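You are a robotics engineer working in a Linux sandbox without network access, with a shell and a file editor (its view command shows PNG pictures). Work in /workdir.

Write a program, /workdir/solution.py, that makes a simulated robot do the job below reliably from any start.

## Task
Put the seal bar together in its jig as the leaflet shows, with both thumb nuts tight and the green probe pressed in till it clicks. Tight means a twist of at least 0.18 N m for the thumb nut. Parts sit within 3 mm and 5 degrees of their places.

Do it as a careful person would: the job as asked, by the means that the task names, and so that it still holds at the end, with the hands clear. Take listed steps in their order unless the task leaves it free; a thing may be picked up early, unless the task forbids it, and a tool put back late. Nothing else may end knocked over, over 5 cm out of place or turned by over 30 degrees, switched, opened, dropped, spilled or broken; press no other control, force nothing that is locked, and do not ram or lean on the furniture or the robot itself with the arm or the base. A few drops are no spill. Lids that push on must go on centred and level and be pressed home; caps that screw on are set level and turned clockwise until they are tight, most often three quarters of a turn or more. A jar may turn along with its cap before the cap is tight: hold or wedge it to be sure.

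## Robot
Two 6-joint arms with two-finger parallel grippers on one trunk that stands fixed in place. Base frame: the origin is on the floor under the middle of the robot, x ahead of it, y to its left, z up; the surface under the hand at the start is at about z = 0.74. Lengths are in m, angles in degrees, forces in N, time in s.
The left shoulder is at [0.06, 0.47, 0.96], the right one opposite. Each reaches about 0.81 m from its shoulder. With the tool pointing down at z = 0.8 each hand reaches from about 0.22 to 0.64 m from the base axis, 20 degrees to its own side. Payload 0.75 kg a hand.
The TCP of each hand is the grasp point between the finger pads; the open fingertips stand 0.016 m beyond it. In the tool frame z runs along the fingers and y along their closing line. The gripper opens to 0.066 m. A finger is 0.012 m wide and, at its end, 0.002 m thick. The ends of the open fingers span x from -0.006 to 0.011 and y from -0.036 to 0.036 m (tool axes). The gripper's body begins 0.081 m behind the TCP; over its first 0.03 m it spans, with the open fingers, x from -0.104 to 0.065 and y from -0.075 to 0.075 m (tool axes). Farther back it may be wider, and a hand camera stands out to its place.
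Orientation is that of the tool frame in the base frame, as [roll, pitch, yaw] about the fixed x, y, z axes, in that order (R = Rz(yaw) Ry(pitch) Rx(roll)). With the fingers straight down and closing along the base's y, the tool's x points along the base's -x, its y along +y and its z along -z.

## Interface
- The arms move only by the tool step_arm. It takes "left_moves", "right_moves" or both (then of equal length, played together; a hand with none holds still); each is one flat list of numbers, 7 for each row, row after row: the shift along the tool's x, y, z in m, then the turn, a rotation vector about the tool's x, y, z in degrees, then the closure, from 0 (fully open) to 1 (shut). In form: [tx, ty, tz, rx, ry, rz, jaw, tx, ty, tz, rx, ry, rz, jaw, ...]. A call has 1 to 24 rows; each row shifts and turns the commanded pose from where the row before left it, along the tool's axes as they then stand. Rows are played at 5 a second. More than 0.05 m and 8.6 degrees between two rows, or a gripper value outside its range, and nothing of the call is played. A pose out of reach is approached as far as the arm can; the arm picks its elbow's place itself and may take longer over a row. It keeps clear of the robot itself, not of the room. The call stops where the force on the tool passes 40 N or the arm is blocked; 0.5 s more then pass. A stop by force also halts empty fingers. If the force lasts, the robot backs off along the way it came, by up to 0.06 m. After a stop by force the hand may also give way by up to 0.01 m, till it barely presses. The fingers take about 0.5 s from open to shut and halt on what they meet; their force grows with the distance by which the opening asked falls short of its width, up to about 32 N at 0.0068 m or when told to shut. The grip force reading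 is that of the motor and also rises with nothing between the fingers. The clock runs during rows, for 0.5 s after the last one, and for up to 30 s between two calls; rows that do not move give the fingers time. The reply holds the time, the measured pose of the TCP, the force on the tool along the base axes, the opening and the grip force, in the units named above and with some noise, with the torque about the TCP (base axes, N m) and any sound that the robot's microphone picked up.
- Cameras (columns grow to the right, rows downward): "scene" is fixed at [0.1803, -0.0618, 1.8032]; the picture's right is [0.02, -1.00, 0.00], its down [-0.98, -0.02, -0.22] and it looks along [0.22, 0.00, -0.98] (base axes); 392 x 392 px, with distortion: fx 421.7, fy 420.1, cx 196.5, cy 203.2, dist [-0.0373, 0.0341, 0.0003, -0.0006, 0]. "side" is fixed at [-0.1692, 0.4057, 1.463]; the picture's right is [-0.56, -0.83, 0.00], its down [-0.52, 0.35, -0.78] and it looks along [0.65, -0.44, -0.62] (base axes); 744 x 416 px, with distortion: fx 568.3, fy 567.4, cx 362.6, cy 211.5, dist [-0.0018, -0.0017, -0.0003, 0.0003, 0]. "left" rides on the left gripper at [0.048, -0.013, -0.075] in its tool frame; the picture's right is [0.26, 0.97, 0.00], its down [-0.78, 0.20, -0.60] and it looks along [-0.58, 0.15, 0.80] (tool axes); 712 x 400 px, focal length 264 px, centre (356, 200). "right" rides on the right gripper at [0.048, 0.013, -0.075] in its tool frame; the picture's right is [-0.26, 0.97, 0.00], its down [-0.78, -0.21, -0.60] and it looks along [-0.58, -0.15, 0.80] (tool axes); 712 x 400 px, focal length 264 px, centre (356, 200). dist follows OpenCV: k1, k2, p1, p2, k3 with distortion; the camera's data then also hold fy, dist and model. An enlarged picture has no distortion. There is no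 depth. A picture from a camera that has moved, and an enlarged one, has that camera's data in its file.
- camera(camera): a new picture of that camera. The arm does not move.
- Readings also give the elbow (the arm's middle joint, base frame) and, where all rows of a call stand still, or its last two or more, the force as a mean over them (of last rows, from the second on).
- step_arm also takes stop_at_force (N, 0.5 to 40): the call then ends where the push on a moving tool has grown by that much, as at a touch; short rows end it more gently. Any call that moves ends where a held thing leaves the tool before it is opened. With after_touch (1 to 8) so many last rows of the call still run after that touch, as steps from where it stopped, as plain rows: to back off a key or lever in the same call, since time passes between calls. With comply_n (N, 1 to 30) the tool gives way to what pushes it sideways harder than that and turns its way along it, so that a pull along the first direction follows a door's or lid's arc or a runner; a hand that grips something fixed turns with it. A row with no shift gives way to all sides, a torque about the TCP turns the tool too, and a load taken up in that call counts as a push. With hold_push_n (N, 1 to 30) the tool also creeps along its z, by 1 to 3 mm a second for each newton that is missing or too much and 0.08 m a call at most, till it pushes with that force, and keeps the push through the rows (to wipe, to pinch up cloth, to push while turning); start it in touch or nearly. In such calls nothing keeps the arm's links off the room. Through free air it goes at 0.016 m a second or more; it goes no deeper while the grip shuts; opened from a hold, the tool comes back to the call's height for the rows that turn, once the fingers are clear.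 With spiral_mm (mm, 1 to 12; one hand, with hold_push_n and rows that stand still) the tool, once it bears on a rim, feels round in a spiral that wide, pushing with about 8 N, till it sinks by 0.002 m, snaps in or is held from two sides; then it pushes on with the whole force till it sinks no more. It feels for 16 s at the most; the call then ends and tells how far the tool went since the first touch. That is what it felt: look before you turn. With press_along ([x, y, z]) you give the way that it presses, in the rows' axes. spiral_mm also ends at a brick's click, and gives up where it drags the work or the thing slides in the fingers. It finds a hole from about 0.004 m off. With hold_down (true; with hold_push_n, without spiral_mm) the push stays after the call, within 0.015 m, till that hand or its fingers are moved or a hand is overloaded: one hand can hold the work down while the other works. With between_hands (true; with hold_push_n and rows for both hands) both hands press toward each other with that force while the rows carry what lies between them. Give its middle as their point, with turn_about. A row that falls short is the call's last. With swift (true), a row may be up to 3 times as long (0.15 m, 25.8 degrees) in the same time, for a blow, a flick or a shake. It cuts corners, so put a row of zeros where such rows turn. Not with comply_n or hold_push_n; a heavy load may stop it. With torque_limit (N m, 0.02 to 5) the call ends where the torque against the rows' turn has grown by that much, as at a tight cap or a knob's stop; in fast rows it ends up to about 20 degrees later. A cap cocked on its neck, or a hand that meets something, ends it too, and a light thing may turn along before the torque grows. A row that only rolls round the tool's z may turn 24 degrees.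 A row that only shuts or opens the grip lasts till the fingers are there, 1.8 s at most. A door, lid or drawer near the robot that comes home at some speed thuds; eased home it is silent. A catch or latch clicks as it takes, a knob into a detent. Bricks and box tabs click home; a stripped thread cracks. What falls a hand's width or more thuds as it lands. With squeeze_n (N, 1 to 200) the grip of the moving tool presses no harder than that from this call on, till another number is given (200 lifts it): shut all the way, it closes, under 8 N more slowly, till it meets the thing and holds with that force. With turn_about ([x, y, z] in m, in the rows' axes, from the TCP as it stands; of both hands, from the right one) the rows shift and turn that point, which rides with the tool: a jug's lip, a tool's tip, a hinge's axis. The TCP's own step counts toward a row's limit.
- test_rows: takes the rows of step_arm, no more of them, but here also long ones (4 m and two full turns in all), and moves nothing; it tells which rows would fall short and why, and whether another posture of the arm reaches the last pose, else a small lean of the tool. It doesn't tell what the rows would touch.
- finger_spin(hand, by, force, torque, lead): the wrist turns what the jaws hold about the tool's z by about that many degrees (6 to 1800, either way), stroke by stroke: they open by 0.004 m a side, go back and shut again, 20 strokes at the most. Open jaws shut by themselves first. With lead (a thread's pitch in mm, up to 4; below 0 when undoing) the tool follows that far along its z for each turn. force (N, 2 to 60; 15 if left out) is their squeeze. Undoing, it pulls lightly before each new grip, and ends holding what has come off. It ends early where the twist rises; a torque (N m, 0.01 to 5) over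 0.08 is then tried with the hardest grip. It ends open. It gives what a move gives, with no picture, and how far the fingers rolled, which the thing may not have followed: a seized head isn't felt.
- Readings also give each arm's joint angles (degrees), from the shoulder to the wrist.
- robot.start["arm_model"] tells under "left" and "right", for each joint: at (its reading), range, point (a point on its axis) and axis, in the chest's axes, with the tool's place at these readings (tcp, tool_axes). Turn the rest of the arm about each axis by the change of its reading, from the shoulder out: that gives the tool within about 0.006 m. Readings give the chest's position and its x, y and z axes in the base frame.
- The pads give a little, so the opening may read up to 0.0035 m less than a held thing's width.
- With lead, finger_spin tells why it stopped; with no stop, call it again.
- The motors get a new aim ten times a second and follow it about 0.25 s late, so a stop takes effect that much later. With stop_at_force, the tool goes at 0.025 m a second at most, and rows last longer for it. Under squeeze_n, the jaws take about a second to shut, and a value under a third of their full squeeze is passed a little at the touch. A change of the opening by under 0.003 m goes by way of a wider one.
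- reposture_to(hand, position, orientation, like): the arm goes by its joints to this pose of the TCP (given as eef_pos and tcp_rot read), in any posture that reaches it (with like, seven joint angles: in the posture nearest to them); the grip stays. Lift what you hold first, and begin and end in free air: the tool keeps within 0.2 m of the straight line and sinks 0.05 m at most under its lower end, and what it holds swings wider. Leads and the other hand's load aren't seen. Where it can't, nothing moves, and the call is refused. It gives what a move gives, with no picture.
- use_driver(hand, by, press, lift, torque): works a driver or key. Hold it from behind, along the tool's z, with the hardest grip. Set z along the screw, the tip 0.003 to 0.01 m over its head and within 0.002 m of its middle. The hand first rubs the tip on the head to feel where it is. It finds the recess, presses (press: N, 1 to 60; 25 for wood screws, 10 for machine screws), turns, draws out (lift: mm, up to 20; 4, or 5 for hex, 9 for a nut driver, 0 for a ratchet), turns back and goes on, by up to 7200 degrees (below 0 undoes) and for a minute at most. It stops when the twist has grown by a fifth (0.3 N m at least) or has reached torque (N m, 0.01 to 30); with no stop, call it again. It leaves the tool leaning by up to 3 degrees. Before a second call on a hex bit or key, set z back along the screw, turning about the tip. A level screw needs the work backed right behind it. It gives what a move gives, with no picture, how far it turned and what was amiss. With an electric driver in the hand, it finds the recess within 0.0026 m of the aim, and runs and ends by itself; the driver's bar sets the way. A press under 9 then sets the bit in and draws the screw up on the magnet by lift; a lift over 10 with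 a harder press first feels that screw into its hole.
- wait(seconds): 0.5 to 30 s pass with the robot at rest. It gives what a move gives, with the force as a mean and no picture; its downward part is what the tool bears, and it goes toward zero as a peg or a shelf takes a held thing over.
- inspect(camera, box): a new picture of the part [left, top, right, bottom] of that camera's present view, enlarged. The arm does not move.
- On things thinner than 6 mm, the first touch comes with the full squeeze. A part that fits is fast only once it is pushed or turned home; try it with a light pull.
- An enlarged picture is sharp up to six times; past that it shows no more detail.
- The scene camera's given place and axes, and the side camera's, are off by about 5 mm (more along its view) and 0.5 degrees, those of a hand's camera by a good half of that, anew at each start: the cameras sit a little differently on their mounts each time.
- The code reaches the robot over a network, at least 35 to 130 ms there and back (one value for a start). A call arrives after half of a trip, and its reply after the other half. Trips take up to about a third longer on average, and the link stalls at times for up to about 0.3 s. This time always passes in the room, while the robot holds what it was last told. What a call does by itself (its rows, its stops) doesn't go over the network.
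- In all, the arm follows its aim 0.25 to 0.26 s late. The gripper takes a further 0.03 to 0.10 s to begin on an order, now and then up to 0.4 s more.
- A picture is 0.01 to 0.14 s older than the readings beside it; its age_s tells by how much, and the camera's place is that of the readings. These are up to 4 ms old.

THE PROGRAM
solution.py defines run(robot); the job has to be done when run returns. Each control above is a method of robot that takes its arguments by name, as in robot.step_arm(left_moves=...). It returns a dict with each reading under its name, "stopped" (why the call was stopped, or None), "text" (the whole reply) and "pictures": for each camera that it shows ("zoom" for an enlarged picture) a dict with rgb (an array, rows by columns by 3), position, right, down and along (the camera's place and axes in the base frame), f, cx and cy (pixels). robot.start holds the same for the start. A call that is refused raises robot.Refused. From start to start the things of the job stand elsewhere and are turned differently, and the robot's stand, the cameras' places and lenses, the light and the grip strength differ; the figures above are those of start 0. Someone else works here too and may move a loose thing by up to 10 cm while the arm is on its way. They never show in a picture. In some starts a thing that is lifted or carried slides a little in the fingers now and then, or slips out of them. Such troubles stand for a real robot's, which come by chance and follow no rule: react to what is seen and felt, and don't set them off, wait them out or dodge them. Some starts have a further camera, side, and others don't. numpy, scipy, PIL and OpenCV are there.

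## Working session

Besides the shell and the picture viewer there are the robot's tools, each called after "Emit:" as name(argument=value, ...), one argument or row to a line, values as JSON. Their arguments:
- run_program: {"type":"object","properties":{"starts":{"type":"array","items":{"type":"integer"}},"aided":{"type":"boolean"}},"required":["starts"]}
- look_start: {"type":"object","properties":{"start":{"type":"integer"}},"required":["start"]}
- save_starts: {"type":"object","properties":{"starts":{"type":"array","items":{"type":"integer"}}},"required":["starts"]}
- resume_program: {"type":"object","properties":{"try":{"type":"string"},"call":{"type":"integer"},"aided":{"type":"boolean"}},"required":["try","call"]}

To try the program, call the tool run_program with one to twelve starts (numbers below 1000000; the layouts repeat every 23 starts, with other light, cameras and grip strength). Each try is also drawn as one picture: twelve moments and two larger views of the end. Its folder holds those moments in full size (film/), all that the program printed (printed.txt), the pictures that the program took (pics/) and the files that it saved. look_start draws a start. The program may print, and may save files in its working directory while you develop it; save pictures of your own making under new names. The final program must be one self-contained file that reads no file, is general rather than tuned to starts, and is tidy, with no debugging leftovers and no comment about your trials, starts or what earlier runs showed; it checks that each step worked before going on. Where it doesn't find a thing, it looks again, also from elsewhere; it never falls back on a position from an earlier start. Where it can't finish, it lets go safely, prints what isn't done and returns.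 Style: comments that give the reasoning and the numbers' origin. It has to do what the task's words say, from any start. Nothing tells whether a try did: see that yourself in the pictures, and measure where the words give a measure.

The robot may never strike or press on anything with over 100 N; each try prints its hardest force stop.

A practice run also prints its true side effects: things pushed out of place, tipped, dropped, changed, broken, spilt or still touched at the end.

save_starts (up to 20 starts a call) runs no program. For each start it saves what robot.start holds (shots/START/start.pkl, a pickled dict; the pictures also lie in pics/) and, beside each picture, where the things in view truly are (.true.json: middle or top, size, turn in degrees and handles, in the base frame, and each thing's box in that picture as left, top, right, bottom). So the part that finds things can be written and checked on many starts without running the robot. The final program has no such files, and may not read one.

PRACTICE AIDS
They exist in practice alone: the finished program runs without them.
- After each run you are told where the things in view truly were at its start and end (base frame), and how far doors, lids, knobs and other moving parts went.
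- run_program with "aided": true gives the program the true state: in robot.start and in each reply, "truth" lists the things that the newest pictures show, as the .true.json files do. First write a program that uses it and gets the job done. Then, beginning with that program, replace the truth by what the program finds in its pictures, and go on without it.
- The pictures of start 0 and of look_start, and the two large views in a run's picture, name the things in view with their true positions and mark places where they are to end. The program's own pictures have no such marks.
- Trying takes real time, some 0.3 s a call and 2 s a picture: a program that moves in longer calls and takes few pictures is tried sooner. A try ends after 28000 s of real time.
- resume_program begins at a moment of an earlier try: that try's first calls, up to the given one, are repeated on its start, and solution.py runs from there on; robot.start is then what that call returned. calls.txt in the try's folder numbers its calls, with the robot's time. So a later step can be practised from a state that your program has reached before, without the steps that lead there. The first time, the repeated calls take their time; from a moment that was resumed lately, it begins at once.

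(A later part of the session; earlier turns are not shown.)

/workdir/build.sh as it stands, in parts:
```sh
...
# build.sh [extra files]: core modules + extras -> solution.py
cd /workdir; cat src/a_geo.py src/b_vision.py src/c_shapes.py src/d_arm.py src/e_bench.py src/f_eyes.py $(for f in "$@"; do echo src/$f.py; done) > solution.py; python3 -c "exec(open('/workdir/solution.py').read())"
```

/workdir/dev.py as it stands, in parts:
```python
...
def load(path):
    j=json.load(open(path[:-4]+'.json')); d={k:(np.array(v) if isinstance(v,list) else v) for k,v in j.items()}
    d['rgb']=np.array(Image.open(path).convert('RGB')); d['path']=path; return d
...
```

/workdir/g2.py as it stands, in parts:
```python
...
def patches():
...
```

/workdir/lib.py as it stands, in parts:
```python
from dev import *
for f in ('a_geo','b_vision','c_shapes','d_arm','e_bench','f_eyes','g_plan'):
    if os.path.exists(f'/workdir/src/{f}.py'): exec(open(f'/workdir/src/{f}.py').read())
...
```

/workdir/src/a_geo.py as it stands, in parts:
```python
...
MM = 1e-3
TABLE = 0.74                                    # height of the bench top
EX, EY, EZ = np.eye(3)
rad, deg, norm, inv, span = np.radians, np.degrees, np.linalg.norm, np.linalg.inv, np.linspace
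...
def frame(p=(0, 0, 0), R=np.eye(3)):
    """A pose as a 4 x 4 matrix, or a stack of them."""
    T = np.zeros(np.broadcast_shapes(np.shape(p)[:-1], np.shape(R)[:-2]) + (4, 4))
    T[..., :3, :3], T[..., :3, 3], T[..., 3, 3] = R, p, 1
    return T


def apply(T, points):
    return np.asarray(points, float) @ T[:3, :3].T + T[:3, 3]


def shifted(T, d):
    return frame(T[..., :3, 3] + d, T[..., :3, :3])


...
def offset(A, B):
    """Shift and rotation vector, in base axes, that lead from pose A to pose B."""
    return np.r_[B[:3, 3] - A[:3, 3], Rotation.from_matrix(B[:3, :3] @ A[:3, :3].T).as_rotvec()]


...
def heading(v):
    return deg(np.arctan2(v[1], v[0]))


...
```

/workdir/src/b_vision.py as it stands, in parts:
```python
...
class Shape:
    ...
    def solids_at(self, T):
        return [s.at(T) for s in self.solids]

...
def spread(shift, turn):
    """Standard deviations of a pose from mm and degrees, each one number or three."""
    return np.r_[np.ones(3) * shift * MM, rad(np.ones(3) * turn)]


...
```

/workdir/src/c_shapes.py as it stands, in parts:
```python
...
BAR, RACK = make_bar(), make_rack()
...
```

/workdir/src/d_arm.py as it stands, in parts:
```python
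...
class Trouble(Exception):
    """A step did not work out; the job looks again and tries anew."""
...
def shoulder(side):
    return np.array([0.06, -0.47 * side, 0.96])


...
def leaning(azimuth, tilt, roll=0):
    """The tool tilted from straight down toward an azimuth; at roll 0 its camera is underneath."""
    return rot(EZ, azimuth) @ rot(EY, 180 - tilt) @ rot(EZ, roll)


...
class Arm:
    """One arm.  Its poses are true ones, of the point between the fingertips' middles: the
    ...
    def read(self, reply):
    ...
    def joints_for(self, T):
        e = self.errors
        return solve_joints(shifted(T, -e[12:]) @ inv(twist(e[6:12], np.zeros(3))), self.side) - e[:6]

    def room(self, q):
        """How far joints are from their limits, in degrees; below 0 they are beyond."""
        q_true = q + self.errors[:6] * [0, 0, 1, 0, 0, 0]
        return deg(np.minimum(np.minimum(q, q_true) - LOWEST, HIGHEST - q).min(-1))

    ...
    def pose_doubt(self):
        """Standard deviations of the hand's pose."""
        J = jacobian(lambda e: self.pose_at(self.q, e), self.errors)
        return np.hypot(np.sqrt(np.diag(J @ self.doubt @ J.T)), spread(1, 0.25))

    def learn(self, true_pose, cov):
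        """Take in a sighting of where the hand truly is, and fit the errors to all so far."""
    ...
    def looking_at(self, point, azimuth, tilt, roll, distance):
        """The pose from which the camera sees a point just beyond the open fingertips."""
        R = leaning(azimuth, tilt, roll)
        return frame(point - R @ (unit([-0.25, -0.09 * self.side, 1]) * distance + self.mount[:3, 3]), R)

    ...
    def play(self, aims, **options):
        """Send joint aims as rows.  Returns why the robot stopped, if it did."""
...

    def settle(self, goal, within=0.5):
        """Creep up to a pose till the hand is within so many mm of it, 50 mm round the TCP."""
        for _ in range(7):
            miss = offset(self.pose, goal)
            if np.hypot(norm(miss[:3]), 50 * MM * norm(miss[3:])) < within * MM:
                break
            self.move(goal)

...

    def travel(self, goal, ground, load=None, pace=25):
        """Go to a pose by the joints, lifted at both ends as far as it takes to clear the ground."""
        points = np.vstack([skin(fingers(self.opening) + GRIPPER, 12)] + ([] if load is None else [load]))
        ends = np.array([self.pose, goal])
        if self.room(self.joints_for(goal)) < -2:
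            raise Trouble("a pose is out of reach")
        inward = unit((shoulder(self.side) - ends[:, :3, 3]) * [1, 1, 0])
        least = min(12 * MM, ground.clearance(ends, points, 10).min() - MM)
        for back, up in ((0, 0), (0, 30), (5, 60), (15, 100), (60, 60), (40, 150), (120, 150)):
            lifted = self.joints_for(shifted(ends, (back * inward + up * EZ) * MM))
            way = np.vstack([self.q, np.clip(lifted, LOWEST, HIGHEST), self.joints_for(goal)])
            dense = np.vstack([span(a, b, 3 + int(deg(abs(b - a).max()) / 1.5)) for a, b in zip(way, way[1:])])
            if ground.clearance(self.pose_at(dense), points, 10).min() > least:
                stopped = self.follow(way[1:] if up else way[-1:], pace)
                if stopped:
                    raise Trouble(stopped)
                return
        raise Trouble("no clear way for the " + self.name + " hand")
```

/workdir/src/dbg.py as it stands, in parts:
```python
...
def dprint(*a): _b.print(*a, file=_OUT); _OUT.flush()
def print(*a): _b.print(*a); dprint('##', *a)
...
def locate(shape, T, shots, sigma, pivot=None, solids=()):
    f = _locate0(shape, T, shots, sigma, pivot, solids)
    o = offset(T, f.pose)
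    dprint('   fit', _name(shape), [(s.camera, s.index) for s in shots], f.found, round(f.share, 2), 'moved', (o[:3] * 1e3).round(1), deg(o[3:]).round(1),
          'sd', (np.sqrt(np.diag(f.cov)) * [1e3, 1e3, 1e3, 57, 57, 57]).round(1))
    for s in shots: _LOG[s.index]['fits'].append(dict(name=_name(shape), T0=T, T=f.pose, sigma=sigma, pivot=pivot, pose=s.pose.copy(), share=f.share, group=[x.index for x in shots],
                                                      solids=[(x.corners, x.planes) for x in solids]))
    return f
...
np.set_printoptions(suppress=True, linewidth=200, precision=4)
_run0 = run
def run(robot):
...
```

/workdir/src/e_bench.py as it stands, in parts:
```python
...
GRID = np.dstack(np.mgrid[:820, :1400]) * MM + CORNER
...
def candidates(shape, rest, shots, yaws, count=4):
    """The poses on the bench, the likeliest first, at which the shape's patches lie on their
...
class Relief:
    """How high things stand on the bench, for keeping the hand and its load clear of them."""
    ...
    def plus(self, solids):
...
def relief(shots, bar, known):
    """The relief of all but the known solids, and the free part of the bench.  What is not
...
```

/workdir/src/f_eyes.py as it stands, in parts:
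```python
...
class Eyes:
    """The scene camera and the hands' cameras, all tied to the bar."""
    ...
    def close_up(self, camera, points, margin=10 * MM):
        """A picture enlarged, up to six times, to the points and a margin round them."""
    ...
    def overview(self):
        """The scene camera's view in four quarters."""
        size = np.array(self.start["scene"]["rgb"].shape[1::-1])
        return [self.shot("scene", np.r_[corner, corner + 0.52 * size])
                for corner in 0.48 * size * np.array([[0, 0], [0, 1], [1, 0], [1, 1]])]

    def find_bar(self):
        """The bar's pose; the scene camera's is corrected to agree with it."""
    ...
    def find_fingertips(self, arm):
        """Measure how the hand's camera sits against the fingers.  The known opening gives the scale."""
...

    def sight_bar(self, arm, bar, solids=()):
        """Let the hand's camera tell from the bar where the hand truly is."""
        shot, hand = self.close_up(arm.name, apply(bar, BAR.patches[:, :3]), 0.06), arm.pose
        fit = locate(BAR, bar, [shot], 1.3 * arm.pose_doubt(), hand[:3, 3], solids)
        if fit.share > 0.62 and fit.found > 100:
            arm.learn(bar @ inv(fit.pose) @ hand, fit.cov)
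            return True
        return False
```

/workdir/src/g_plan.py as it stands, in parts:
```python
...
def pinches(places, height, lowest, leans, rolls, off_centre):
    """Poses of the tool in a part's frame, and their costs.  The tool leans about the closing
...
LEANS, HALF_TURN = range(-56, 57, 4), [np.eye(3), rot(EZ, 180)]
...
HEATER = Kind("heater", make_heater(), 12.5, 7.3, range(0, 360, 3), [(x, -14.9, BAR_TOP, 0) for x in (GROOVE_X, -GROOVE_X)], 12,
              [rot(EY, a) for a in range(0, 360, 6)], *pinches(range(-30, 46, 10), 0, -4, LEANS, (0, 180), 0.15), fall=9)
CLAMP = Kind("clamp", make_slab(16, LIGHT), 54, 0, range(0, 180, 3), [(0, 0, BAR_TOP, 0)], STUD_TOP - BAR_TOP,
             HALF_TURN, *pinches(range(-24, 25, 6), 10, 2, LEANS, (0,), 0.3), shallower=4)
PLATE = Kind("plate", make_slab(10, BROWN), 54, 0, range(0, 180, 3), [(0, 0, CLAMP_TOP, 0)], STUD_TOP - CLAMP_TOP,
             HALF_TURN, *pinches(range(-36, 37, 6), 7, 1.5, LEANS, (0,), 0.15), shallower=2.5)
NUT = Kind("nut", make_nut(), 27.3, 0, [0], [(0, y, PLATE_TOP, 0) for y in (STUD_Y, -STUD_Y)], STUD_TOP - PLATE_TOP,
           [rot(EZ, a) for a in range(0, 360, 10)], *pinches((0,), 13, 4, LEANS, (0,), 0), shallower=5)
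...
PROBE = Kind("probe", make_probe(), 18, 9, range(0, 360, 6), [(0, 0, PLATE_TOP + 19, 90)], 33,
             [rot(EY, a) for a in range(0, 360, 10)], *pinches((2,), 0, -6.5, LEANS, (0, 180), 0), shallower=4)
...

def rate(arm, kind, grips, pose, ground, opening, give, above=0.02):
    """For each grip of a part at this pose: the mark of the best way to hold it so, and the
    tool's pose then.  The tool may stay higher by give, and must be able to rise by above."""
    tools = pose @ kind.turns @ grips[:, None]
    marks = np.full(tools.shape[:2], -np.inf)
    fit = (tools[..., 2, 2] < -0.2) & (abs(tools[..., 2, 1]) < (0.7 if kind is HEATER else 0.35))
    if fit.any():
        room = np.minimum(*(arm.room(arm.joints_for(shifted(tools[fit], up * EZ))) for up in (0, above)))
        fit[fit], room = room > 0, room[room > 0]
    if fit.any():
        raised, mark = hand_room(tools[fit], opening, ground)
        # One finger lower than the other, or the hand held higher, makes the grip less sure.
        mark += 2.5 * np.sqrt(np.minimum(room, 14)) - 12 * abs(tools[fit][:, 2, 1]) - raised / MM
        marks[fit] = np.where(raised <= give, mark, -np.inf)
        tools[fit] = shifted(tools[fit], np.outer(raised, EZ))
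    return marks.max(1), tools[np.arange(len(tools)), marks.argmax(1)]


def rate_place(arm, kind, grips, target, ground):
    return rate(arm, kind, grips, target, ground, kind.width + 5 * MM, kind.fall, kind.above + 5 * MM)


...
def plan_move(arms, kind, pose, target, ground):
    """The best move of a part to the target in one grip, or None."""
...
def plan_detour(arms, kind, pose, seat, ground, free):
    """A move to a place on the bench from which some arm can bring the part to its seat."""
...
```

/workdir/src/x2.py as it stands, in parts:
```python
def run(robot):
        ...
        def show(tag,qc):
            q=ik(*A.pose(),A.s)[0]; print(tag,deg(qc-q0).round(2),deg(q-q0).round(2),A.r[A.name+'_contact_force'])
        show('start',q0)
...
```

View /workdir/v/a.png

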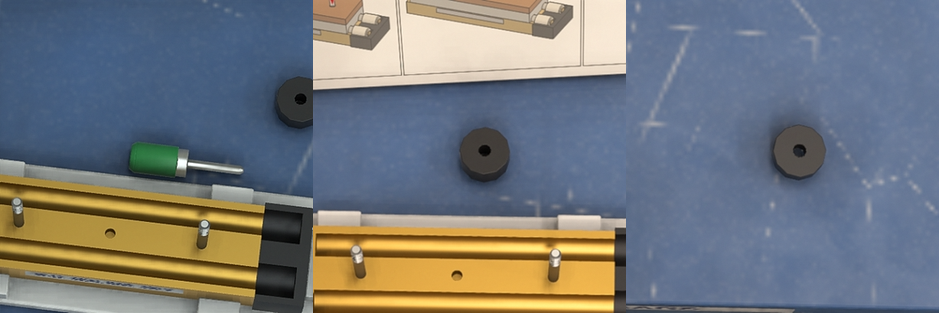

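View /workdir/v/leaf.png

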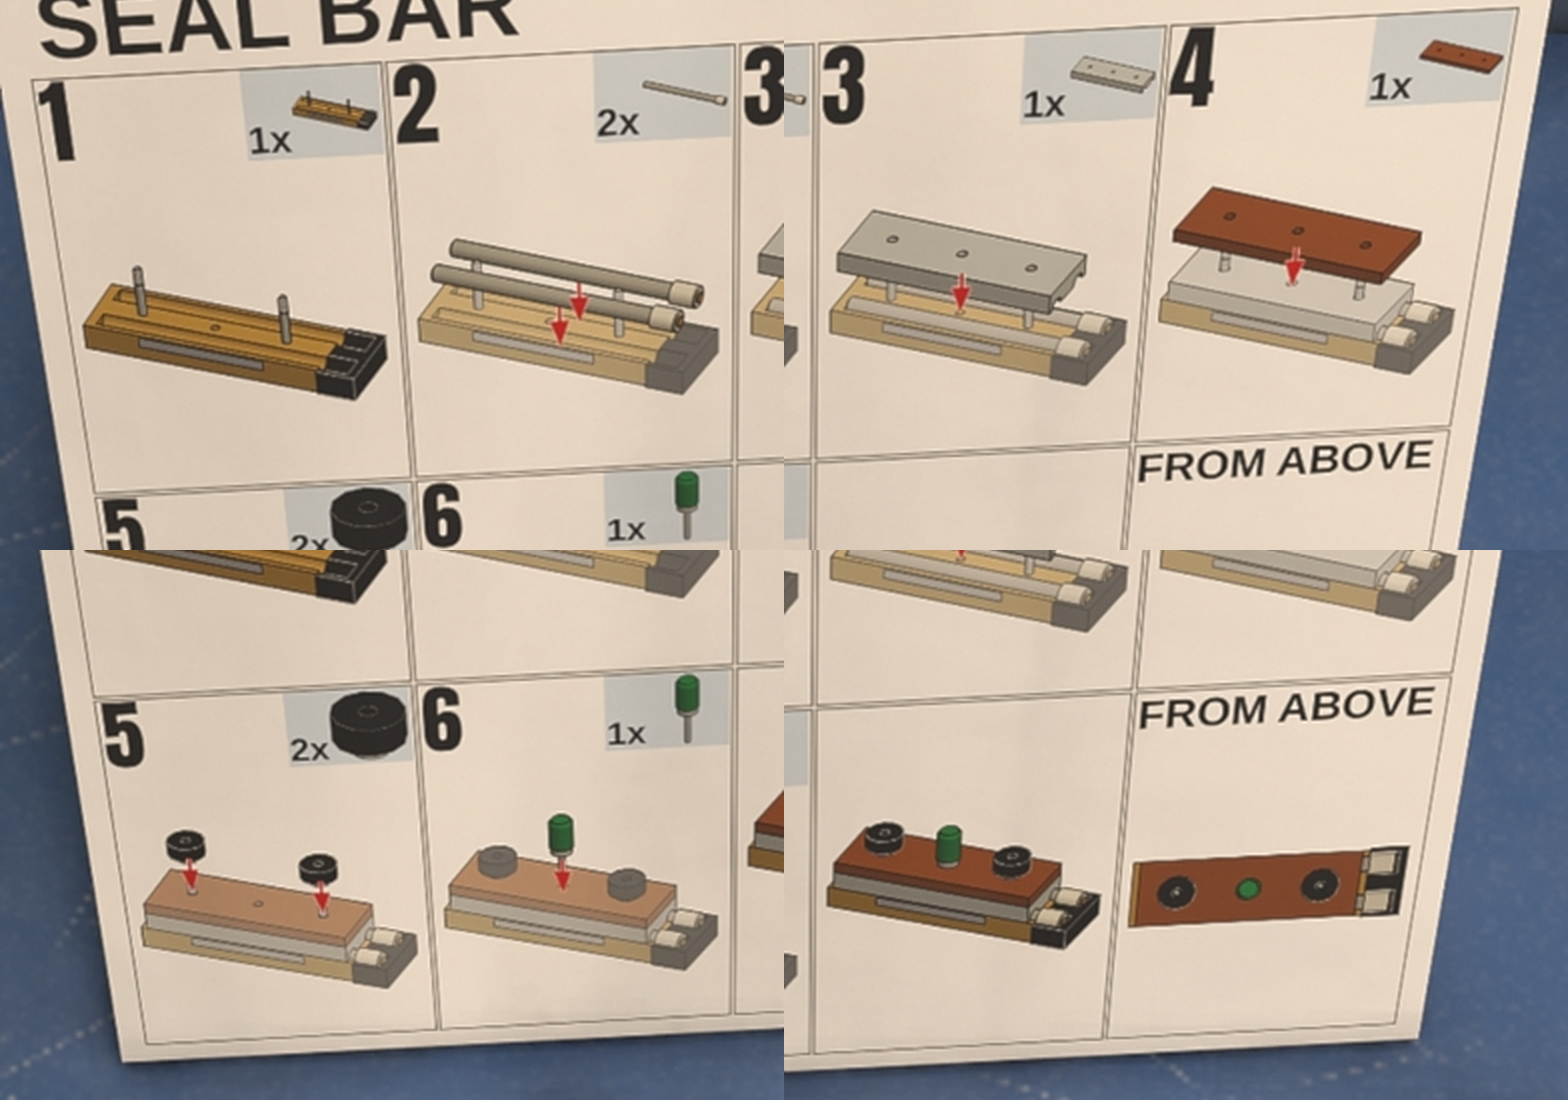

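```bash
cd /workdir && python3 - <<'EOF'
import re
def sub(fn,a,b,cnt=1):
    s=open(fn).read(); assert a in s,(fn,a); open(fn,'w').write(s.replace(a,b,cnt))
g='src/g_plan.py'
sub(g,'''HALF_TURN, *pinches(range(-24, 25, 6), 10, 2, LEANS, (0,), 0.3), shallower=4)''','''HALF_TURN, *pinches(range(-48, 49, 6), 10, 2, LEANS, (0,), 0.4), shallower=4, fall=10)''')
sub(g,'''HALF_TURN, *pinches(range(-36, 37, 6), 7, 1.5, LEANS, (0,), 0.15), shallower=2.5)''','''HALF_TURN, *pinches(range(-48, 49, 6), 7, 1.5, LEANS, (0,), 0.2), shallower=2.5, fall=4)''')
sub(g,'''def rate(arm, kind, grips, pose, ground, opening, give, above=0.02):
    """For each grip of a part at this pose: the mark of the best way to hold it so, and the
    tool's pose then.  The tool may stay higher by give, and must be able to rise by above."""''','''def rate(arm, kind, grips, pose, ground, opening, give, heights=(0, 0.03)):
    """For each grip of a part at this pose: the mark of the best way to hold it so, and the
    tool's pose then.  The tool may stay higher by give, and must reach the two heights above it."""''')
sub(g,'for up in (0, above)))','for up in heights))')
sub(g,'kind.fall, kind.above + 5 * MM)','kind.fall, (kind.fall, kind.above + 5 * MM))')
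f='src/f_eyes.py'
s=open(f).read(); s=s[:s.index('    def sight_bar')]+'''    def sight(self, arm, shape, pose, load=()):
        """Let the hand's camera tell from the bar where the hand truly is.  Returns the picture
        and the hand's pose as seen, or None."""
        shot, hand = self.close_up(arm.name, apply(pose, BAR.patches[:, :3]), 0.06), arm.pose
        fit = locate(shape, pose, [shot], 1.3 * arm.pose_doubt(), hand[:3, 3], load)
        if fit.share < 0.55 or fit.found < 80:
            return None
        correction = pose @ inv(fit.pose)
        shot.pose = correction @ shot.pose
        arm.learn(correction @ hand, fit.cov)
        return shot, correction @ hand
'''
open(f,'w').write(s)
d='src/d_arm.py'
s=open(d).read(); a=s.index('    def settle'); b=s.index('    def travel')
s=s[:a]+'''    def settle(self, goal, within):
        """Creep up to a pose till the hand is within so many mm of it sideways, counting a
        turn as it shows 50 mm from the TCP.  The height matters less."""
        for _ in range(10):
            if norm(offset(self.pose, goal) * [1, 1, 0.4, 0.03, 0.03, 0.05]) < within * MM:
                break
            self.move(goal)

    def grip(self, opening, rows=3, **options):
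        """Work the fingers with the arm at rest."""
        self.opening = opening
        return self.play(np.array([self.aim] * rows), **options)

    def relax(self):
        """Put the aims in the middle of the slack, where the joints neither push nor creep."""
        self.play(np.array([self.q + self.edges.mean(0)]))

'''+s[b:]
open(d,'w').write(s)
EOF
cat > src/h_job.py <<'EOF'


# ---------------------------------------------------------------- the job

class Part:
    """A part that is not on its seat yet."""

    def __init__(self, kind, pose):
        self.kind, self.pose = kind, pose

    def solids(self):
        return self.kind.shape.solids_at(self.pose)


class Job:
    def __init__(self, robot):
        self.arms = [Arm(robot, name) for name in ("left", "right")]
        self.eyes = Eyes(robot, {arm.name: arm for arm in self.arms})
        self.to_do = [(kind, seat) for kind in (HEATER, CLAMP, PLATE, NUT, PROBE) for seat in kind.seats]
        self.stack = BAR                        # the bar with all that is on it
        self.bar = self.rack = self.free = None
        self.loose = []
        # Till the bench has been seen, all on it is taken to be a hand's width high.
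        self.bench = Relief(np.full(GRID.shape[:2], TABLE + 0.1, np.float32))

    # -- what lies where

    def solids(self, but=None):
        if self.bar is None:
            return []
        rack = [] if self.rack is None else RACK.solids_at(self.rack)
        return self.stack.solids_at(self.bar) + rack + [s for p in self.loose if p is not but for s in p.solids()]

    def ground(self, but=None):
        return self.bench.plus(self.solids(but))

    def park(self, arm):
        """Take a hand out of the scene camera's view of the parts."""
        goal = frame((0.27, -0.47 * arm.side, 1.03), leaning(0, 0))
        if norm(arm.pose[:3, 3] - goal[:3, 3]) > 0.04:
            arm.travel(goal, self.ground(), pace=35)

    def find(self, kind, count, shots):
        """The parts of a kind that lie on the bench, by the scene camera."""
        found = []
        for guess in candidates(kind.shape, kind.rest, shots, kind.yaws, count + 7):
            if kind is HEATER and self.rack is not None and norm((guess - self.rack)[:2, 3]) < 0.06:
                guess = shifted(guess, (RACK_SEAT * MM - kind.rest[2, 3]) * ray_up(shots[0], guess))
            if min(solid.distance(guess[:3, 3] * [1, 1, 0] + (TABLE + 7 * MM) * EZ) for solid in BAR.solids_at(self.bar)) < 2 * MM:
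                continue
            shot = self.eyes.close_up("scene", apply(guess, kind.shape.patches[:, :3]))
            sigma = spread((4, 4, 0.5), (7, 7, 3)) if kind is PLATE else spread((3, 3, 0.1), (0.1, 0.1, 3))
            fit = locate(kind.shape, shifted(guess, 4 * MM * ray_up(shot, guess) * (kind is PLATE)), [shot], sigma)
            if fit.share > (0.25 if kind is PROBE else 0.48) and all(norm((fit.pose - p.pose)[:3, 3]) > 12 * MM for p in found):
                found.append(Part(kind, fit.pose))
            if len(found) == count:
                break
        return found

    def survey(self):
        """Find the parts that are still to go on, and what else stands in the way."""
        for arm in self.arms:
            self.park(arm)
        shots = self.eyes.overview()
        self.rack = None
        for guess in candidates(RACK, frame(), shots, range(0, 180, 4), 1):
            self.rack = locate(RACK, guess, shots, spread((3, 3, 0.1), (0.1, 0.1, 3))).pose
        kinds = [kind for kind, _ in self.to_do]
        self.loose = [part for kind in dict.fromkeys(kinds) for part in self.find(kind, kinds.count(kind), shots)]
        self.bench, self.free = relief(shots, self.bar, self.solids())

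    def calibrate(self, arm):
        """Look at the bar from several postures, the first ones well clear of everything."""
        self.eyes.find_fingertips(arm)
        middle, ground = apply(self.bar, [0, -0.014, 0.03]), self.ground()
        azimuth = heading(middle - shoulder(arm.side))
        for aside, tilt, roll, distance in ((0, 30, 0, 0.3), (0, 30, 0, 0.24), (30, 45, 0, 0.22), (-25, 40, 60, 0.2),
                                            (30, 35, 140, 0.2), (30, 35, -140, 0.2), (-20, 30, -70, 0.2)):
            pose = arm.looking_at(middle, azimuth + aside * arm.side, tilt, roll, distance)
            if arm.room(arm.joints_for(pose)) > 0:
                arm.travel(pose, ground)
                self.eyes.sight(arm, self.stack, self.bar)
        self.park(arm)

    # -- picking up

    def plan(self, parts, seat):
        """The part to take next and its move: to the seat if any gets there in one grip."""
        plans = [(plan_move(self.arms, p.kind, p.pose, seat, self.ground(p)), p) for p in parts]
        if not any(move for move, _ in plans):
            plans = [(plan_detour(self.arms, p.kind, p.pose, seat, self.ground(p), self.free), p) for p in parts]
        if not any(move for move, _ in plans):
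            raise Trouble("no hand can take it" if parts else "it is not in view")
        return max((plan for plan in plans if plan[0]), key=lambda plan: plan[0].mark)

    def approach(self, parts, seat):
        """Bring a hand over one of the parts, and measure that part with the hand's camera."""
        for _ in range(3):
            move, part = self.plan(parts, seat)
            arm, kind, expected = move.arm, part.kind, part.pose
            for other in self.arms:
                if other is not arm:
                    self.park(other)
            arm.opening = move.opening
            arm.travel(standing_off(move.pick), self.ground())
            shot = self.eyes.close_up(arm.name, apply(expected, kind.skin), 15 * MM)
            tilt = 6 if kind is PLATE else 0.7
            fit = locate(kind.shape, expected, [shot], spread((4, 4, 3 if kind is PLATE else 1.5), (tilt, tilt, 3)),
                         solids=self.solids(part))
            if fit.share < 0.45:
                raise Trouble("it is no longer where it was")
            part.pose = fit.pose
            move.pick = fit.pose @ inv(expected) @ move.pick
            # The room round the fingers was judged for the expected pose.
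            if (abs(offset(expected, fit.pose)) < spread((6, 6, 2.5), (2, 2, 5))).all():
                return move, part
        raise Trouble("it does not lie still")

    def pick(self, move, part):
        """Pinch the part and lift it.  Returns its pose in the tool's frame."""
        arm, kind = move.arm, part.kind
        arm.settle(shifted(move.pick, 20 * MM * EZ), 1.5)
        arm.move(move.pick, 5, free=False)
        dprint('   at pick', (offset(move.pick, arm.pose) * [1e3, 1e3, 1e3, 57, 57, 57]).round(1))
        arm.settle(move.pick, 1.2)
        arm.relax()
        held = inv(arm.pose) @ part.pose
        arm.grip(0, 5)
        dprint('   gap', arm.gap, 'held', held[:3, 3] * 1e3)
        if not -4.5 * MM < arm.gap - kind.width < 2 * MM:
            arm.grip(move.opening)
            arm.move(shifted(arm.pose, 25 * MM * EZ))
            raise Trouble("the fingers missed it")
        self.loose.remove(part)
        arm.move(shifted(arm.pose, 25 * MM * EZ), 5)
        return self.look_at_load(arm, kind, shifted(held, -held[1, 3] * EY))

    def look_at_load(self, arm, kind, held):
        """Where the part is in the fingers: it can slide between the pads and swivel on them."""
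        shot = self.eyes.close_up(arm.name, apply(arm.pose @ held, kind.skin))
        shot.pose = inv(arm.pose) @ shot.pose
        fit = locate(kind.shape, held, [shot], spread((2, 0.7, 2), (1.5, 5, 1.5)), np.zeros(3))
        return fit.pose

    # -- putting down

    def measure(self, arm, kind, pose):
        """The poses of a part near the bar and of the hand, from pictures that also show the bar."""
        sighting = self.eyes.sight(arm, self.stack, self.bar, kind.shape.solids_at(pose))
        if sighting is None:
            raise Trouble("the hand's camera does not make out the bar")
        return sighting

    def carry(self, arm, kind, held, target):
        """Bring the load over the target.  Returns the part's pose there."""
        ground = self.ground()
        marks, tools = rate_place(arm, kind, inv(held)[None], target, ground)
        dprint('   place mark', marks, 'raised', (tools[0] @ held - target)[2, 3] * 1e3)
        if not np.isfinite(marks[0]):
            raise Trouble("it cannot be set down as it is held")
        goal = tools[0] @ held
        over = shifted(goal, (target[2, 3] + kind.above + 12 * MM - goal[2, 3]) * EZ)
        arm.travel(over @ inv(held), ground, apply(held, kind.skin), pace=15)
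        return goal

    def align(self, arm, kind, held, goal, height):
        """Hold the part just over its seat.  Returns the tool's pose for the goal."""
        for up in (10, 3):
            shot, hand = self.measure(arm, kind, arm.pose @ held)
            expected = hand @ held
            shots = [shot, self.eyes.close_up("scene", apply(expected, kind.skin))]
            fit = locate(kind.shape, expected, shots, spread(1.5, 2), solids=self.stack.solids_at(self.bar))
            held = inv(hand) @ fit.pose
            tool = arm.pose @ inv(fit.pose) @ goal @ inv(inv(hand) @ fit.pose) @ inv(arm.pose @ inv(fit.pose) @ hand) @ arm.pose if 0 else arm.pose @ inv(hand) @ goal @ inv(held)
            dprint('   tool vs nominal', (offset(goal @ inv(held), tool) * [1e3, 1e3, 1e3, 57, 57, 57]).round(1))
            arm.settle(shifted(tool, (height + up * MM) * EZ), 1 if up > 5 else 0.5)
        return tool, held

    def lower(self, arm, tool, height):
        """Lower the load from just over the height at which it enters."""
        for k in range(16):
            now = arm.pose[2, 3] - tool[2, 3]
            if now < max(height - 5 * MM, 0.7 * MM):
                break
            arm.move(shifted(tool, max(now - 2.5 * MM, height - 7 * MM, 0) * EZ), 5, free=False)
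            dprint('   lower', (offset(tool, arm.pose) * [1e3, 1e3, 1e3, 57, 57, 57]).round(1), arm.reply[arm.name + '_contact_force'])
        while now > 1.2 * MM and arm.room(arm.joints_for(shifted(tool, max(now - 6 * MM, 0) * EZ))) > -0.7:
            arm.move(shifted(tool, max(now - 6 * MM, 0) * EZ), 3, free=False)
            dprint('   down', (offset(tool, arm.pose) * [1e3, 1e3, 1e3, 57, 57, 57]).round(1), arm.reply[arm.name + '_contact_force'])
            before, now = now, arm.pose[2, 3] - tool[2, 3]
            if before - now < 0.5 * MM:
                break
        return now

    def let_go(self, arm, kind):
        arm.relax()
        arm.grip(kind.width + 6 * MM)
        there = arm.pose
        arm.move(shifted(there, 20 * MM * EZ), 5)
        arm.move(standing_off(there))

    def assemble(self, kind, seat):
        target = self.bar @ seat
        while True:
            self.survey()
            move, part = self.approach([p for p in self.loose if p.kind is kind], target)
            arm = move.arm
            dprint('MOVE', kind.name, arm.name, round(move.mark), 'direct' if move.target is target else move.target[:3, 3], deg(arm.joints_for(move.pick)).round(), inv(part.pose) @ move.pick[:, 3])
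            held = self.pick(move, part)
            goal = self.carry(arm, kind, held, move.target)
            if move.target is target:
                break
            arm.settle(shifted(goal, 8 * MM * EZ) @ inv(held), 2)
            arm.move(shifted(goal, -1.5 * MM * EZ) @ inv(held), 3, free=False)
            self.let_go(arm, kind)
        height = target[2, 3] + kind.above - goal[2, 3]
        tool, held = self.align(arm, kind, held, goal, height)
        checkpoint(self, kind.name + '_over', dict(arm=arm.name, tool=tool, held=held, height=height))
        if kind in (NUT, PROBE):
            raise Trouble('not yet')
        self.lower(arm, tool, height)
        self.look_at_load(arm, kind, held)
        self.let_go(arm, kind)
        shot, hand = self.measure(arm, kind, target)
        fit = locate(kind.shape, target, [shot, self.eyes.close_up("scene", apply(target, kind.skin))], spread(2, 2), solids=self.stack.solids_at(self.bar))
        print(kind.name, 'seated', (offset(target, fit.pose) * [1e3, 1e3, 1e3, 57, 57, 57]).round(1), round(fit.share, 2))
        self.stack = self.stack.plus(kind.shape, seat)

    def begin(self):
        for arm in self.arms:
            self.park(arm)
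        self.bar = self.eyes.find_bar()
        self.survey()
        for arm in self.arms:
            self.calibrate(arm)

    def go_on(self):
        while self.to_do:
            checkpoint(self, 'todo%d' % len(self.to_do))
            self.assemble(*self.to_do[0])
            del self.to_do[0]


RACK_SEAT = 20


def ray_up(shot, T):
    """The step toward the camera that raises a thing by 1."""
    ray = shot.pose[:3, 3] - T[:3, 3]
    return ray / ray[2]


def standing_off(tool):
    """From here the hand's camera sees what the fingers would pinch at the tool pose."""
    return shifted(tool, 25 * MM * EZ - 30 * MM * tool[:3, 2])


def run(robot):
    job = Job(robot)
    try:
        job.begin()
        job.go_on()
    except Trouble as trouble:
        print('trouble', trouble)
EOF
python3 - <<'EOF'
s=open('/workdir/src/dbg.py').read()
s=s[:s.index('_run0 = run')]+'''import io, zlib, base64
def _shared(): return {k: v for k, v in globals().items() if isinstance(v, (Kind, Shape))}
class _Counted:
    def __init__(s, robot, n=0): s._r, s.n, s.start = robot, n, robot.start; s.Refused = robot.Refused
    def __getattr__(s, k):
        f = getattr(s._r, k)
        def g(**a): s.n += 1; return f(**a)
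        return g
def checkpoint(job, label, extra=None):
    ids = {id(v): k for k, v in _shared().items()}; robot = job.eyes.robot; ids[id(robot)] = 'robot'
    class P(pickle.Pickler):
        def persistent_id(s, o):
            if id(o) in ids: return ids[id(o)]
            if isinstance(o, type) and globals().get(o.__name__) is o and o.__name__ in ('Job', 'Arm', 'Eyes', 'Relief', 'Part', 'Shape', 'Solid', 'Move', 'Hold'): return o.__name__
            if isinstance(o, np.ndarray) and o.dtype == np.uint8 and o.ndim == 3: return 'rgb%d,%d' % o.shape[:2]
    job.bench.grown = {}
    f = io.BytesIO(); P(f).dump((job, extra, robot.n)); open('cp_%s_%d.bin' % (label, robot.n), 'wb').write(zlib.compress(f.getvalue()))
    dprint('CHECKPOINT', label, robot.n, 'clock', max(a.reply['clock'] for a in job.arms))
def restore(robot):
    class U(pickle.Unpickler):
        def persistent_load(s, k): return robot if k == 'robot' else np.zeros((*eval(k[3:]), 3), np.uint8) if k.startswith('rgb') else globals()[k]
    job, extra, robot.n = U(io.BytesIO(zlib.decompress(base64.b64decode(STATE)))).load()
    return job, extra
_run0 = run
def run(robot):
    robot = _Counted(robot)
    try: _run0(robot)
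    except Exception:
        import traceback; print(traceback.format_exc()[-900:])
    finally: pickle.dump((_LOG, _CALLS), open('log.pkl', 'wb'))
'''
open('/workdir/src/dbg.py','w').write(s)
s=open('/workdir/src/h_job.py').read()
a=s.index('            tool = arm.pose @ inv(fit.pose) @ goal'); b=s.index('\n',a)
s=s[:a]+'            tool = arm.pose @ inv(hand) @ goal @ inv(held)'+s[b:]
open('/workdir/src/h_job.py','w').write(s)
EOF
sed -i 's#src/f_eyes.py \$#src/f_eyes.py src/g_plan.py src/h_job.py $#' build.sh; sed -i "s/'f_eyes','g_plan')/'f_eyes','g_plan','h_job')/" lib.py; cat build.sh; time ./build.sh dbg; timeout 500 python3 h5.py 1 5 2>&1 | tail -20
```

```text
#!/bin/bash
# build.sh [extra files]: core modules + extras -> solution.py
cd /workdir; cat src/a_geo.py src/b_vision.py src/c_shapes.py src/d_arm.py src/e_bench.py src/f_eyes.py src/g_plan.py src/h_job.py $(for f in "$@"; do echo src/$f.py; done) > solution.py; python3 -c "exec(open('/workdir/solution.py').read())"
== start 1 [0.583 0.011] front 0.251
  heater left 16 open 24 lean 36u roll 0 y 2 -> lean 42u roll 24 room 3 up 8.9 1s
  heater left 19 open 24 lean 32u roll 6 y 1 -> lean 36u roll 18 room 6 up 8.0 1s
  clamp left 7 open 66 lean 40u roll 0 y 41 -> lean 40u roll 0 room -1 up 0.0 0s
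  plate right 15 open 66 lean 48u roll -3 y 49 -> lean 52u roll -0 room -0 up 0.0 0s
  nut left 30 open 39 lean 44u roll 0 y -2 -> lean 44u roll 0 room 16 up 0.0 0s
  nut right 35 open 39 lean 36u roll 0 y -1 -> lean 36u roll -0 room 15 up 0.0 0s
  probe right 31 open 30 lean 24a roll -0 y 2 -> lean 66u roll -0 room 8 up 0.0 0s
== start 5 [ 0.584 -0.035] front 0.252
  heater DETOUR left 37 lean 8a roll 0 to [ 0.37 -0.01] 0; right 21 open 24 lean 20u roll 0 y -1 -> lean 31u roll -24 room 8 up 8.9 15s
  heater left 12 open 24 lean 34u roll 12 y 21 -> lean 39u roll 24 room 4 up 8.9 1s
  clamp right 13 open 66 lean 48u roll 0 y 22 -> lean 48u roll -0 room 1 up 0.0 0s
  plate right 21 open 66 lean 39a roll 3 y 19 -> lean 44a roll 0 room 1 up 0.0 0s
  nut right 32 open 39 lean 44u roll 0 y 3 -> lean 44u roll -0 room 9 up 0.0 0s
  nut right 36 open 39 lean 24u roll 0 y 1 -> lean 24u roll -0 room 14 up 0.0 0s
  probe right 36 open 30 lean 28a roll -0 y 2 -> lean 62u roll -0 room 13 up 0.0 0s
real	0m0.710s
user	0m0.741s
sys	0m0.146s
```

Emit:
run_program(
  starts=[16,6,11],
  aided=true,
)

```text
start 16: the program ran to its end; ended at 296 s after 208 calls; force stops 0; side effects: ws clamp is still touched; ws clamp does not stay where it was left; picture: runs/013_start16/film.png
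truly, at the start (base frame, m): cartridge heater middle [0.469, 0.34, 0.76], turned -90.0 degrees; cartridge heater middle [0.523, 0.34, 0.76], turned -90.0 degrees; heater clamp middle [0.363, 0.286, 0.748], turned -100.0 degrees; insulating plate middle [0.594, -0.333, 0.745], turned -141.0 degrees; thumb nut middle [0.369, -0.054, 0.749], turned 130.0 degrees; thumb nut middle [0.552, -0.191, 0.749], turned -13.0 degrees; temperature probe middle [0.512, -0.133, 0.749], turned 73.0 degrees; seal bar middle [0.475, 0.05, 0.778], turned -90.0 degrees; leaflet middle [0.754, 0.082, 0.873], turned -101.0 degrees; parts bin middle [0.775, 0.51, 0.802], turned -87.0 degrees
truly, at the end (base frame, m): cartridge heater middle [0.491, 0.048, 0.77], turned -90.0 degrees; cartridge heater middle [0.458, 0.047, 0.77], turned -91.0 degrees; heater clamp middle [0.475, 0.063, 0.822], turned 89.0 degrees; insulating plate middle [0.594, -0.333, 0.745], turned -141.0 degrees; thumb nut middle [0.369, -0.054, 0.749], turned 130.0 degrees; thumb nut middle [0.552, -0.191, 0.749], turned -13.0 degrees; temperature probe middle [0.512, -0.133, 0.749], turned 73.0 degrees; seal bar middle [0.475, 0.05, 0.778], turned -90.0 degrees; leaflet middle [0.754, 0.082, 0.873], turned -101.0 degrees
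heater seated [ 0.4 -1.1  2.4 -1.9  0.   0.1] 0.69
heater seated [-0.9 -0.6 -0.3  0.7 -0.  -0.6] 0.78
trouble the hand's camera does not make out the bar

start 6: the program ran to its end; ended at 274 s after 198 calls; force stops 0; side effects: none; picture: runs/013_start6/film.png
truly, at the start (base frame, m): cartridge heater middle [0.419, 0.34, 0.76], turned -90.0 degrees; cartridge heater middle [0.473, 0.34, 0.76], turned -90.0 degrees; heater clamp middle [0.26, 0.112, 0.748], turned 94.0 degrees; insulating plate middle [0.315, -0.107, 0.751], turned 74.0 degrees; thumb nut middle [0.53, 0.119, 0.749], turned 64.0 degrees; thumb nut middle [0.443, -0.162, 0.749], turned -35.0 degrees; temperature probe middle [0.395, -0.261, 0.749], turned 117.0 degrees; seal bar middle [0.425, 0.05, 0.778], turned -90.0 degrees
truly, at the end (base frame, m): cartridge heater middle [0.409, 0.05, 0.768], turned -90.0 degrees; cartridge heater middle [0.44, 0.048, 0.77], turned -90.0 degrees; heater clamp middle [0.26, 0.112, 0.748], turned 94.0 degrees; insulating plate middle [0.315, -0.107, 0.751], turned 74.0 degrees; thumb nut middle [0.53, 0.119, 0.749], turned 64.0 degrees; thumb nut middle [0.443, -0.162, 0.749], turned -35.0 degrees; temperature probe middle [0.395, -0.261, 0.749], turned 117.0 degrees
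heater seated [-0.4 -1.2  1.2 -1.4 -0.  -0.2] 0.68
heater seated [-0.3  0.5 -0.5 -0.  -0.   0.2] 0.61
trouble no hand can take it

start 11: the program ran to its end; ended at 310 s after 213 calls; force stops 0; side effects: ws clamp is still touched; picture: runs/013_start11/film.png
truly, at the start (base frame, m): cartridge heater middle [0.519, 0.29, 0.76], turned -90.0 degrees; cartridge heater middle [0.573, 0.29, 0.76], turned -90.0 degrees; heater clamp middle [0.385, 0.335, 0.748], turned -100.0 degrees; insulating plate middle [0.368, -0.104, 0.745], turned 88.0 degrees; thumb nut middle [0.59, 0.082, 0.749], turned 152.0 degrees; thumb nut middle [0.449, -0.104, 0.749], turned 125.0 degrees; temperature probe middle [0.58, -0.146, 0.749], turned -43.0 degrees; seal bar middle [0.525, 0.0, 0.778], turned -90.0 degrees
truly, at the end (base frame, m): cartridge heater middle [0.509, -0.001, 0.768], turned -90.0 degrees; cartridge heater middle [0.541, -0.002, 0.77], turned -90.0 degrees; heater clamp middle [0.523, 0.016, 0.819], turned 90.0 degrees; insulating plate middle [0.368, -0.104, 0.745], turned 88.0 degrees; thumb nut middle [0.59, 0.082, 0.749], turned 152.0 degrees; thumb nut middle [0.449, -0.104, 0.749], turned 125.0 degrees; temperature probe middle [0.58, -0.146, 0.749], turned -43.0 degrees; seal bar middle [0.525, 0.0, 0.778], turned -90.0 degrees; leaflet middle [0.741, 0.041, 0.873], turned -94.0 degrees
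heater seated [-0.3 -1.2  1.4 -1.3 -0.  -0.1] 0.66
heater seated [-0.   0.3  0.9  0.8  0.   0. ] 0.68
trouble the hand's camera does not make out the bar
```

```bash
cd /workdir && sed -n '/CHECKPOINT todo7/,$p' runs/013_start16/dbg.txt | grep -v "scene', [0-9]*)\] " | cut -c1-210 | head -90
```

```text
CHECKPOINT todo7 61 clock 116.6
   fit HEATER [('left', 43)] 69 0.87 moved [1.1 1.2 0.7] [0.1 0.  0.2] sd [0.1 0.8 0.9 0.6 0.7 0.1]
MOVE heater left 32 direct [-10.  33. 106. -24.  42. -74.] [0.     0.0046 0.0127 1.    ]
   at pick [ 0.9  0.9  0.8 -0.1  0.2  0.2]
   gap 0.0115 held [ 0.7355  0.5032 14.0232]
   fit HEATER [('left', 44)] 22 0.96 moved [-0.4  0.7  0.2] [-0.6 -1.2 -0.1] sd [1.9 0.4 1.5 1.3 2.4 0.7]
   place mark [14.0771] raised 4.523564018942938
   fit BAR [('left', 45)] 189 0.98 moved [-0.4  0.3  0. ] [-0.   0.1  0. ] sd [0.1 0.1 0.2 0.2 0.1 0.1]
   tool vs nominal [-0.2  0.2  0.1 -0.   0.1  0. ]
   fit BAR [('left', 47)] 188 0.96 moved [-0.   0.2  0.3] [-0.   0.1 -0. ] sd [0.1 0.1 0.2 0.2 0.1 0.1]
   tool vs nominal [-0.   0.2  0.2 -0.   0.  -0. ]
CHECKPOINT heater_over 96 clock 158.8
   lower [ 0.3 -0.2 10.2  0.1  0.1  0.1] [-4.2, 3.6, 1.1]
   lower [ 1.1 -0.7 10.4 -0.1 -0.1  0.2] [0.5, 0.0, 1.6]
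   lower [ 1.  -0.6 10.1 -0.1 -0.1  0.2] [0.0, -0.4, 0.7]
   lower [ 0.9 -0.5  9.9 -0.  -0.1  0.2] [1.1, -0.8, 0.8]
   lower [ 0.9 -0.4  9.5 -0.  -0.1  0.2] [0.2, -1.2, 0.5]
   lower [ 0.8 -0.3  9.3 -0.  -0.   0.3] [0.2, -0.4, 1.3]
   lower [ 0.9 -0.3  9.1 -0.  -0.1  0.3] [1.3, -1.8, 1.2]
   lower [ 1.2 -0.3  8.9 -0.1 -0.1  0.3] [1.3, -2.1, 1.3]
   lower [ 1.1 -0.2  8.7 -0.  -0.1  0.3] [0.8, -0.9, 0.9]
   lower [ 1.  -0.2  8.4 -0.1 -0.1  0.3] [0.0, -0.2, 0.7]
   lower [ 1.1 -0.3  8.  -0.1 -0.1  0.3] [0.2, -0.4, 1.4]
   lower [ 0.9 -0.3  7.8 -0.1 -0.1  0.2] [1.4, -0.9, 1.0]
   lower [ 0.7  0.2  6.8 -0.1 -0.1  0.3] [2.8, -1.8, 0.0]
   lower [ 0.8  0.2  6.6 -0.1 -0.1  0.3] [-4.8, 4.2, 0.8]
   lower [ 0.5  0.3  6.6 -0.  -0.   0.3] [-9.9, 6.9, 0.7]
   lower [ 0.6  0.3  6.6 -0.  -0.   0.3] [-8.5, 7.2, 1.0]
   down [ 2.1 -0.3  3.8 -0.2 -0.4  0.4] [-4.9, 3.2, 1.0]
   down [ 1.6 -0.1  2.5 -0.1 -0.2  0.3] [-4.9, 4.8, 2.0]
   down [ 1.5 -0.2  2.5 -0.2 -0.3  0.1] [-4.6, 3.7, 4.3]
   fit HEATER [('left', 49)] 22 1.0 moved [ 0.6  0.4 -0.8] [-0.3  1.4 -0.2] sd [1.9 0.3 1.5 1.3 2.4 0.6]
   fit BAR [('left', 50)] 310 0.86 moved [-0.2  0.1  0.2] [-0.1  0.   0. ] sd [0.1 0.2 0.2 0.1 0.1 0.1]
## heater seated [ 0.4 -1.1  2.4 -1.9  0.   0.1] 0.69
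CHECKPOINT todo6 122 clock 184.4
   fit HEATER [('left', 62)] 64 0.86 moved [ 0.4  1.8 -0.1] [ 0.1 -0.   0.2] sd [0.1 1.  0.9 0.6 0.7 0.1]
MOVE heater left 32 direct [-14.  40.  89.  -5.  50. -93.] [0.     0.0018 0.0125 1.    ]
   at pick [-0.4  0.9 -0.1 -0.   0.3  0.2]
   gap 0.0119 held [ 1.2583 -1.6155 12.4204]
   fit HEATER [('left', 63)] 21 1.0 moved [-0.1  0.9 -0.4] [-0.7 -0.5 -0.1] sd [2.  0.3 1.4 1.4 2.5 0.5]
   place mark [12.9185] raised 5.750680758861204
   fit ? [('left', 64)] 169 0.86 moved [-0.2  0.3  0.2] [ 0. -0.  0.] sd [0.1 0.1 0.2 0.2 0.1 0.1]
   tool vs nominal [-0.2  0.2  0.2  0.  -0.   0. ]
   fit ? [('left', 66)] 165 0.85 moved [-0.2  0.   0.1] [0.  0.1 0. ] sd [0.1 0.1 0.2 0.2 0.1 0.1]
   tool vs nominal [-0.1 -0.   0.1  0.   0.1  0. ]
CHECKPOINT heater_over 159 clock 235.4
   lower [ 0.6 -1.1  8.2 -0.3 -0.2  0.4] [1.4, -1.2, 1.6]
   lower [ 1.1 -0.5  5.3 -0.2 -0.2  0.3] [0.8, -1.6, 0.4]
   lower [ 1.3 -0.3  3.7 -0.3 -0.3  0.3] [0.5, -1.1, 2.2]
   lower [0.  0.8 1.6 0.1 0.1 0.1] [-8.5, 9.1, 1.7]
   lower [ 0.5  0.3  1.6 -0.  -0.   0.1] [-2.7, 3.1, 3.4]
   lower [ 0.5  0.3  1.6 -0.  -0.   0.1] [-2.9, 3.5, 3.7]
   lower [ 0.7 -0.4  1.6 -0.2 -0.1 -0. ] [0.6, -0.2, 3.6]
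   lower [ 0.7 -0.4  1.6 -0.2 -0.1 -0. ] [-2.2, 2.9, 3.2]
   lower [ 0.7 -0.4  1.6 -0.2 -0.1 -0. ] [-1.6, 2.5, 3.2]
   lower [ 0.7 -0.4  1.6 -0.2 -0.1 -0. ] [-2.0, 3.3, 3.9]
   lower [ 0.7 -0.4  1.6 -0.2 -0.1 -0. ] [-1.9, 1.6, 3.4]
   lower [ 0.7 -0.4  1.6 -0.2 -0.1 -0. ] [-1.7, 2.8, 3.6]
   lower [ 0.7 -0.4  1.6 -0.2 -0.1 -0. ] [-1.1, 2.8, 2.9]
   lower [ 0.3  0.1  1.7  0.  -0.  -0. ] [-5.4, 6.1, 3.6]
   lower [0.6 0.4 1.5 0.  0.  0.1] [-4.0, 4.3, 2.9]
   lower [ 0.6  0.4  1.5  0.  -0.  -0. ] [1.0, 0.2, 4.7]
   down [ 0.6  0.4  1.5  0.  -0.  -0. ] [1.0, -0.4, 4.5]
   fit HEATER [('left', 68)] 21 1.0 moved [ 0.5  0.  -1.4] [-0.   1.9 -0.2] sd [2.  0.3 1.4 1.4 2.4 0.5]
   fit ? [('left', 69)] 260 0.83 moved [-0.2  0.2  0.3] [ 0.1  0.1 -0.1] sd [0.1 0.2 0.2 0.1 0.1 0. ]
## heater seated [-0.9 -0.6 -0.3  0.7 -0.  -0.6] 0.78
CHECKPOINT todo5 183 clock 258.3
   fit CLAMP [('left', 80)] 154 0.98 moved [ 0.4 -0.2  0.4] [0.3 0.2 0.1] sd [0.1 0.1 0.2 0.2 0.3 0. ]
MOVE clamp left 37 direct [-38.  28. 116.  16.  40.  58.] [0.     0.0012 0.0185 1.    ]
   at pick [0.2 1.6 0.5 0.3 0.3 0.2]
   gap 0.0539 held [-2.0917 -0.6252 18.8428]
   fit CLAMP [('left', 81)] 121 0.91 moved [-0.7  0.9  0.2] [-0.1 -0.  -0.1] sd [0.2 0.1 0.1 0.3 0.1 0.1]
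   place mark [18.6596] raised 0.0
   fit ? [('left', 82)] 25 0.71 moved [-0.   0.1 -0. ] [ 0.   0.  -0.2] sd [0.6 1.4 1.3 0.3 0.3 0.1]
## trouble the hand's camera does not make out the bar
```

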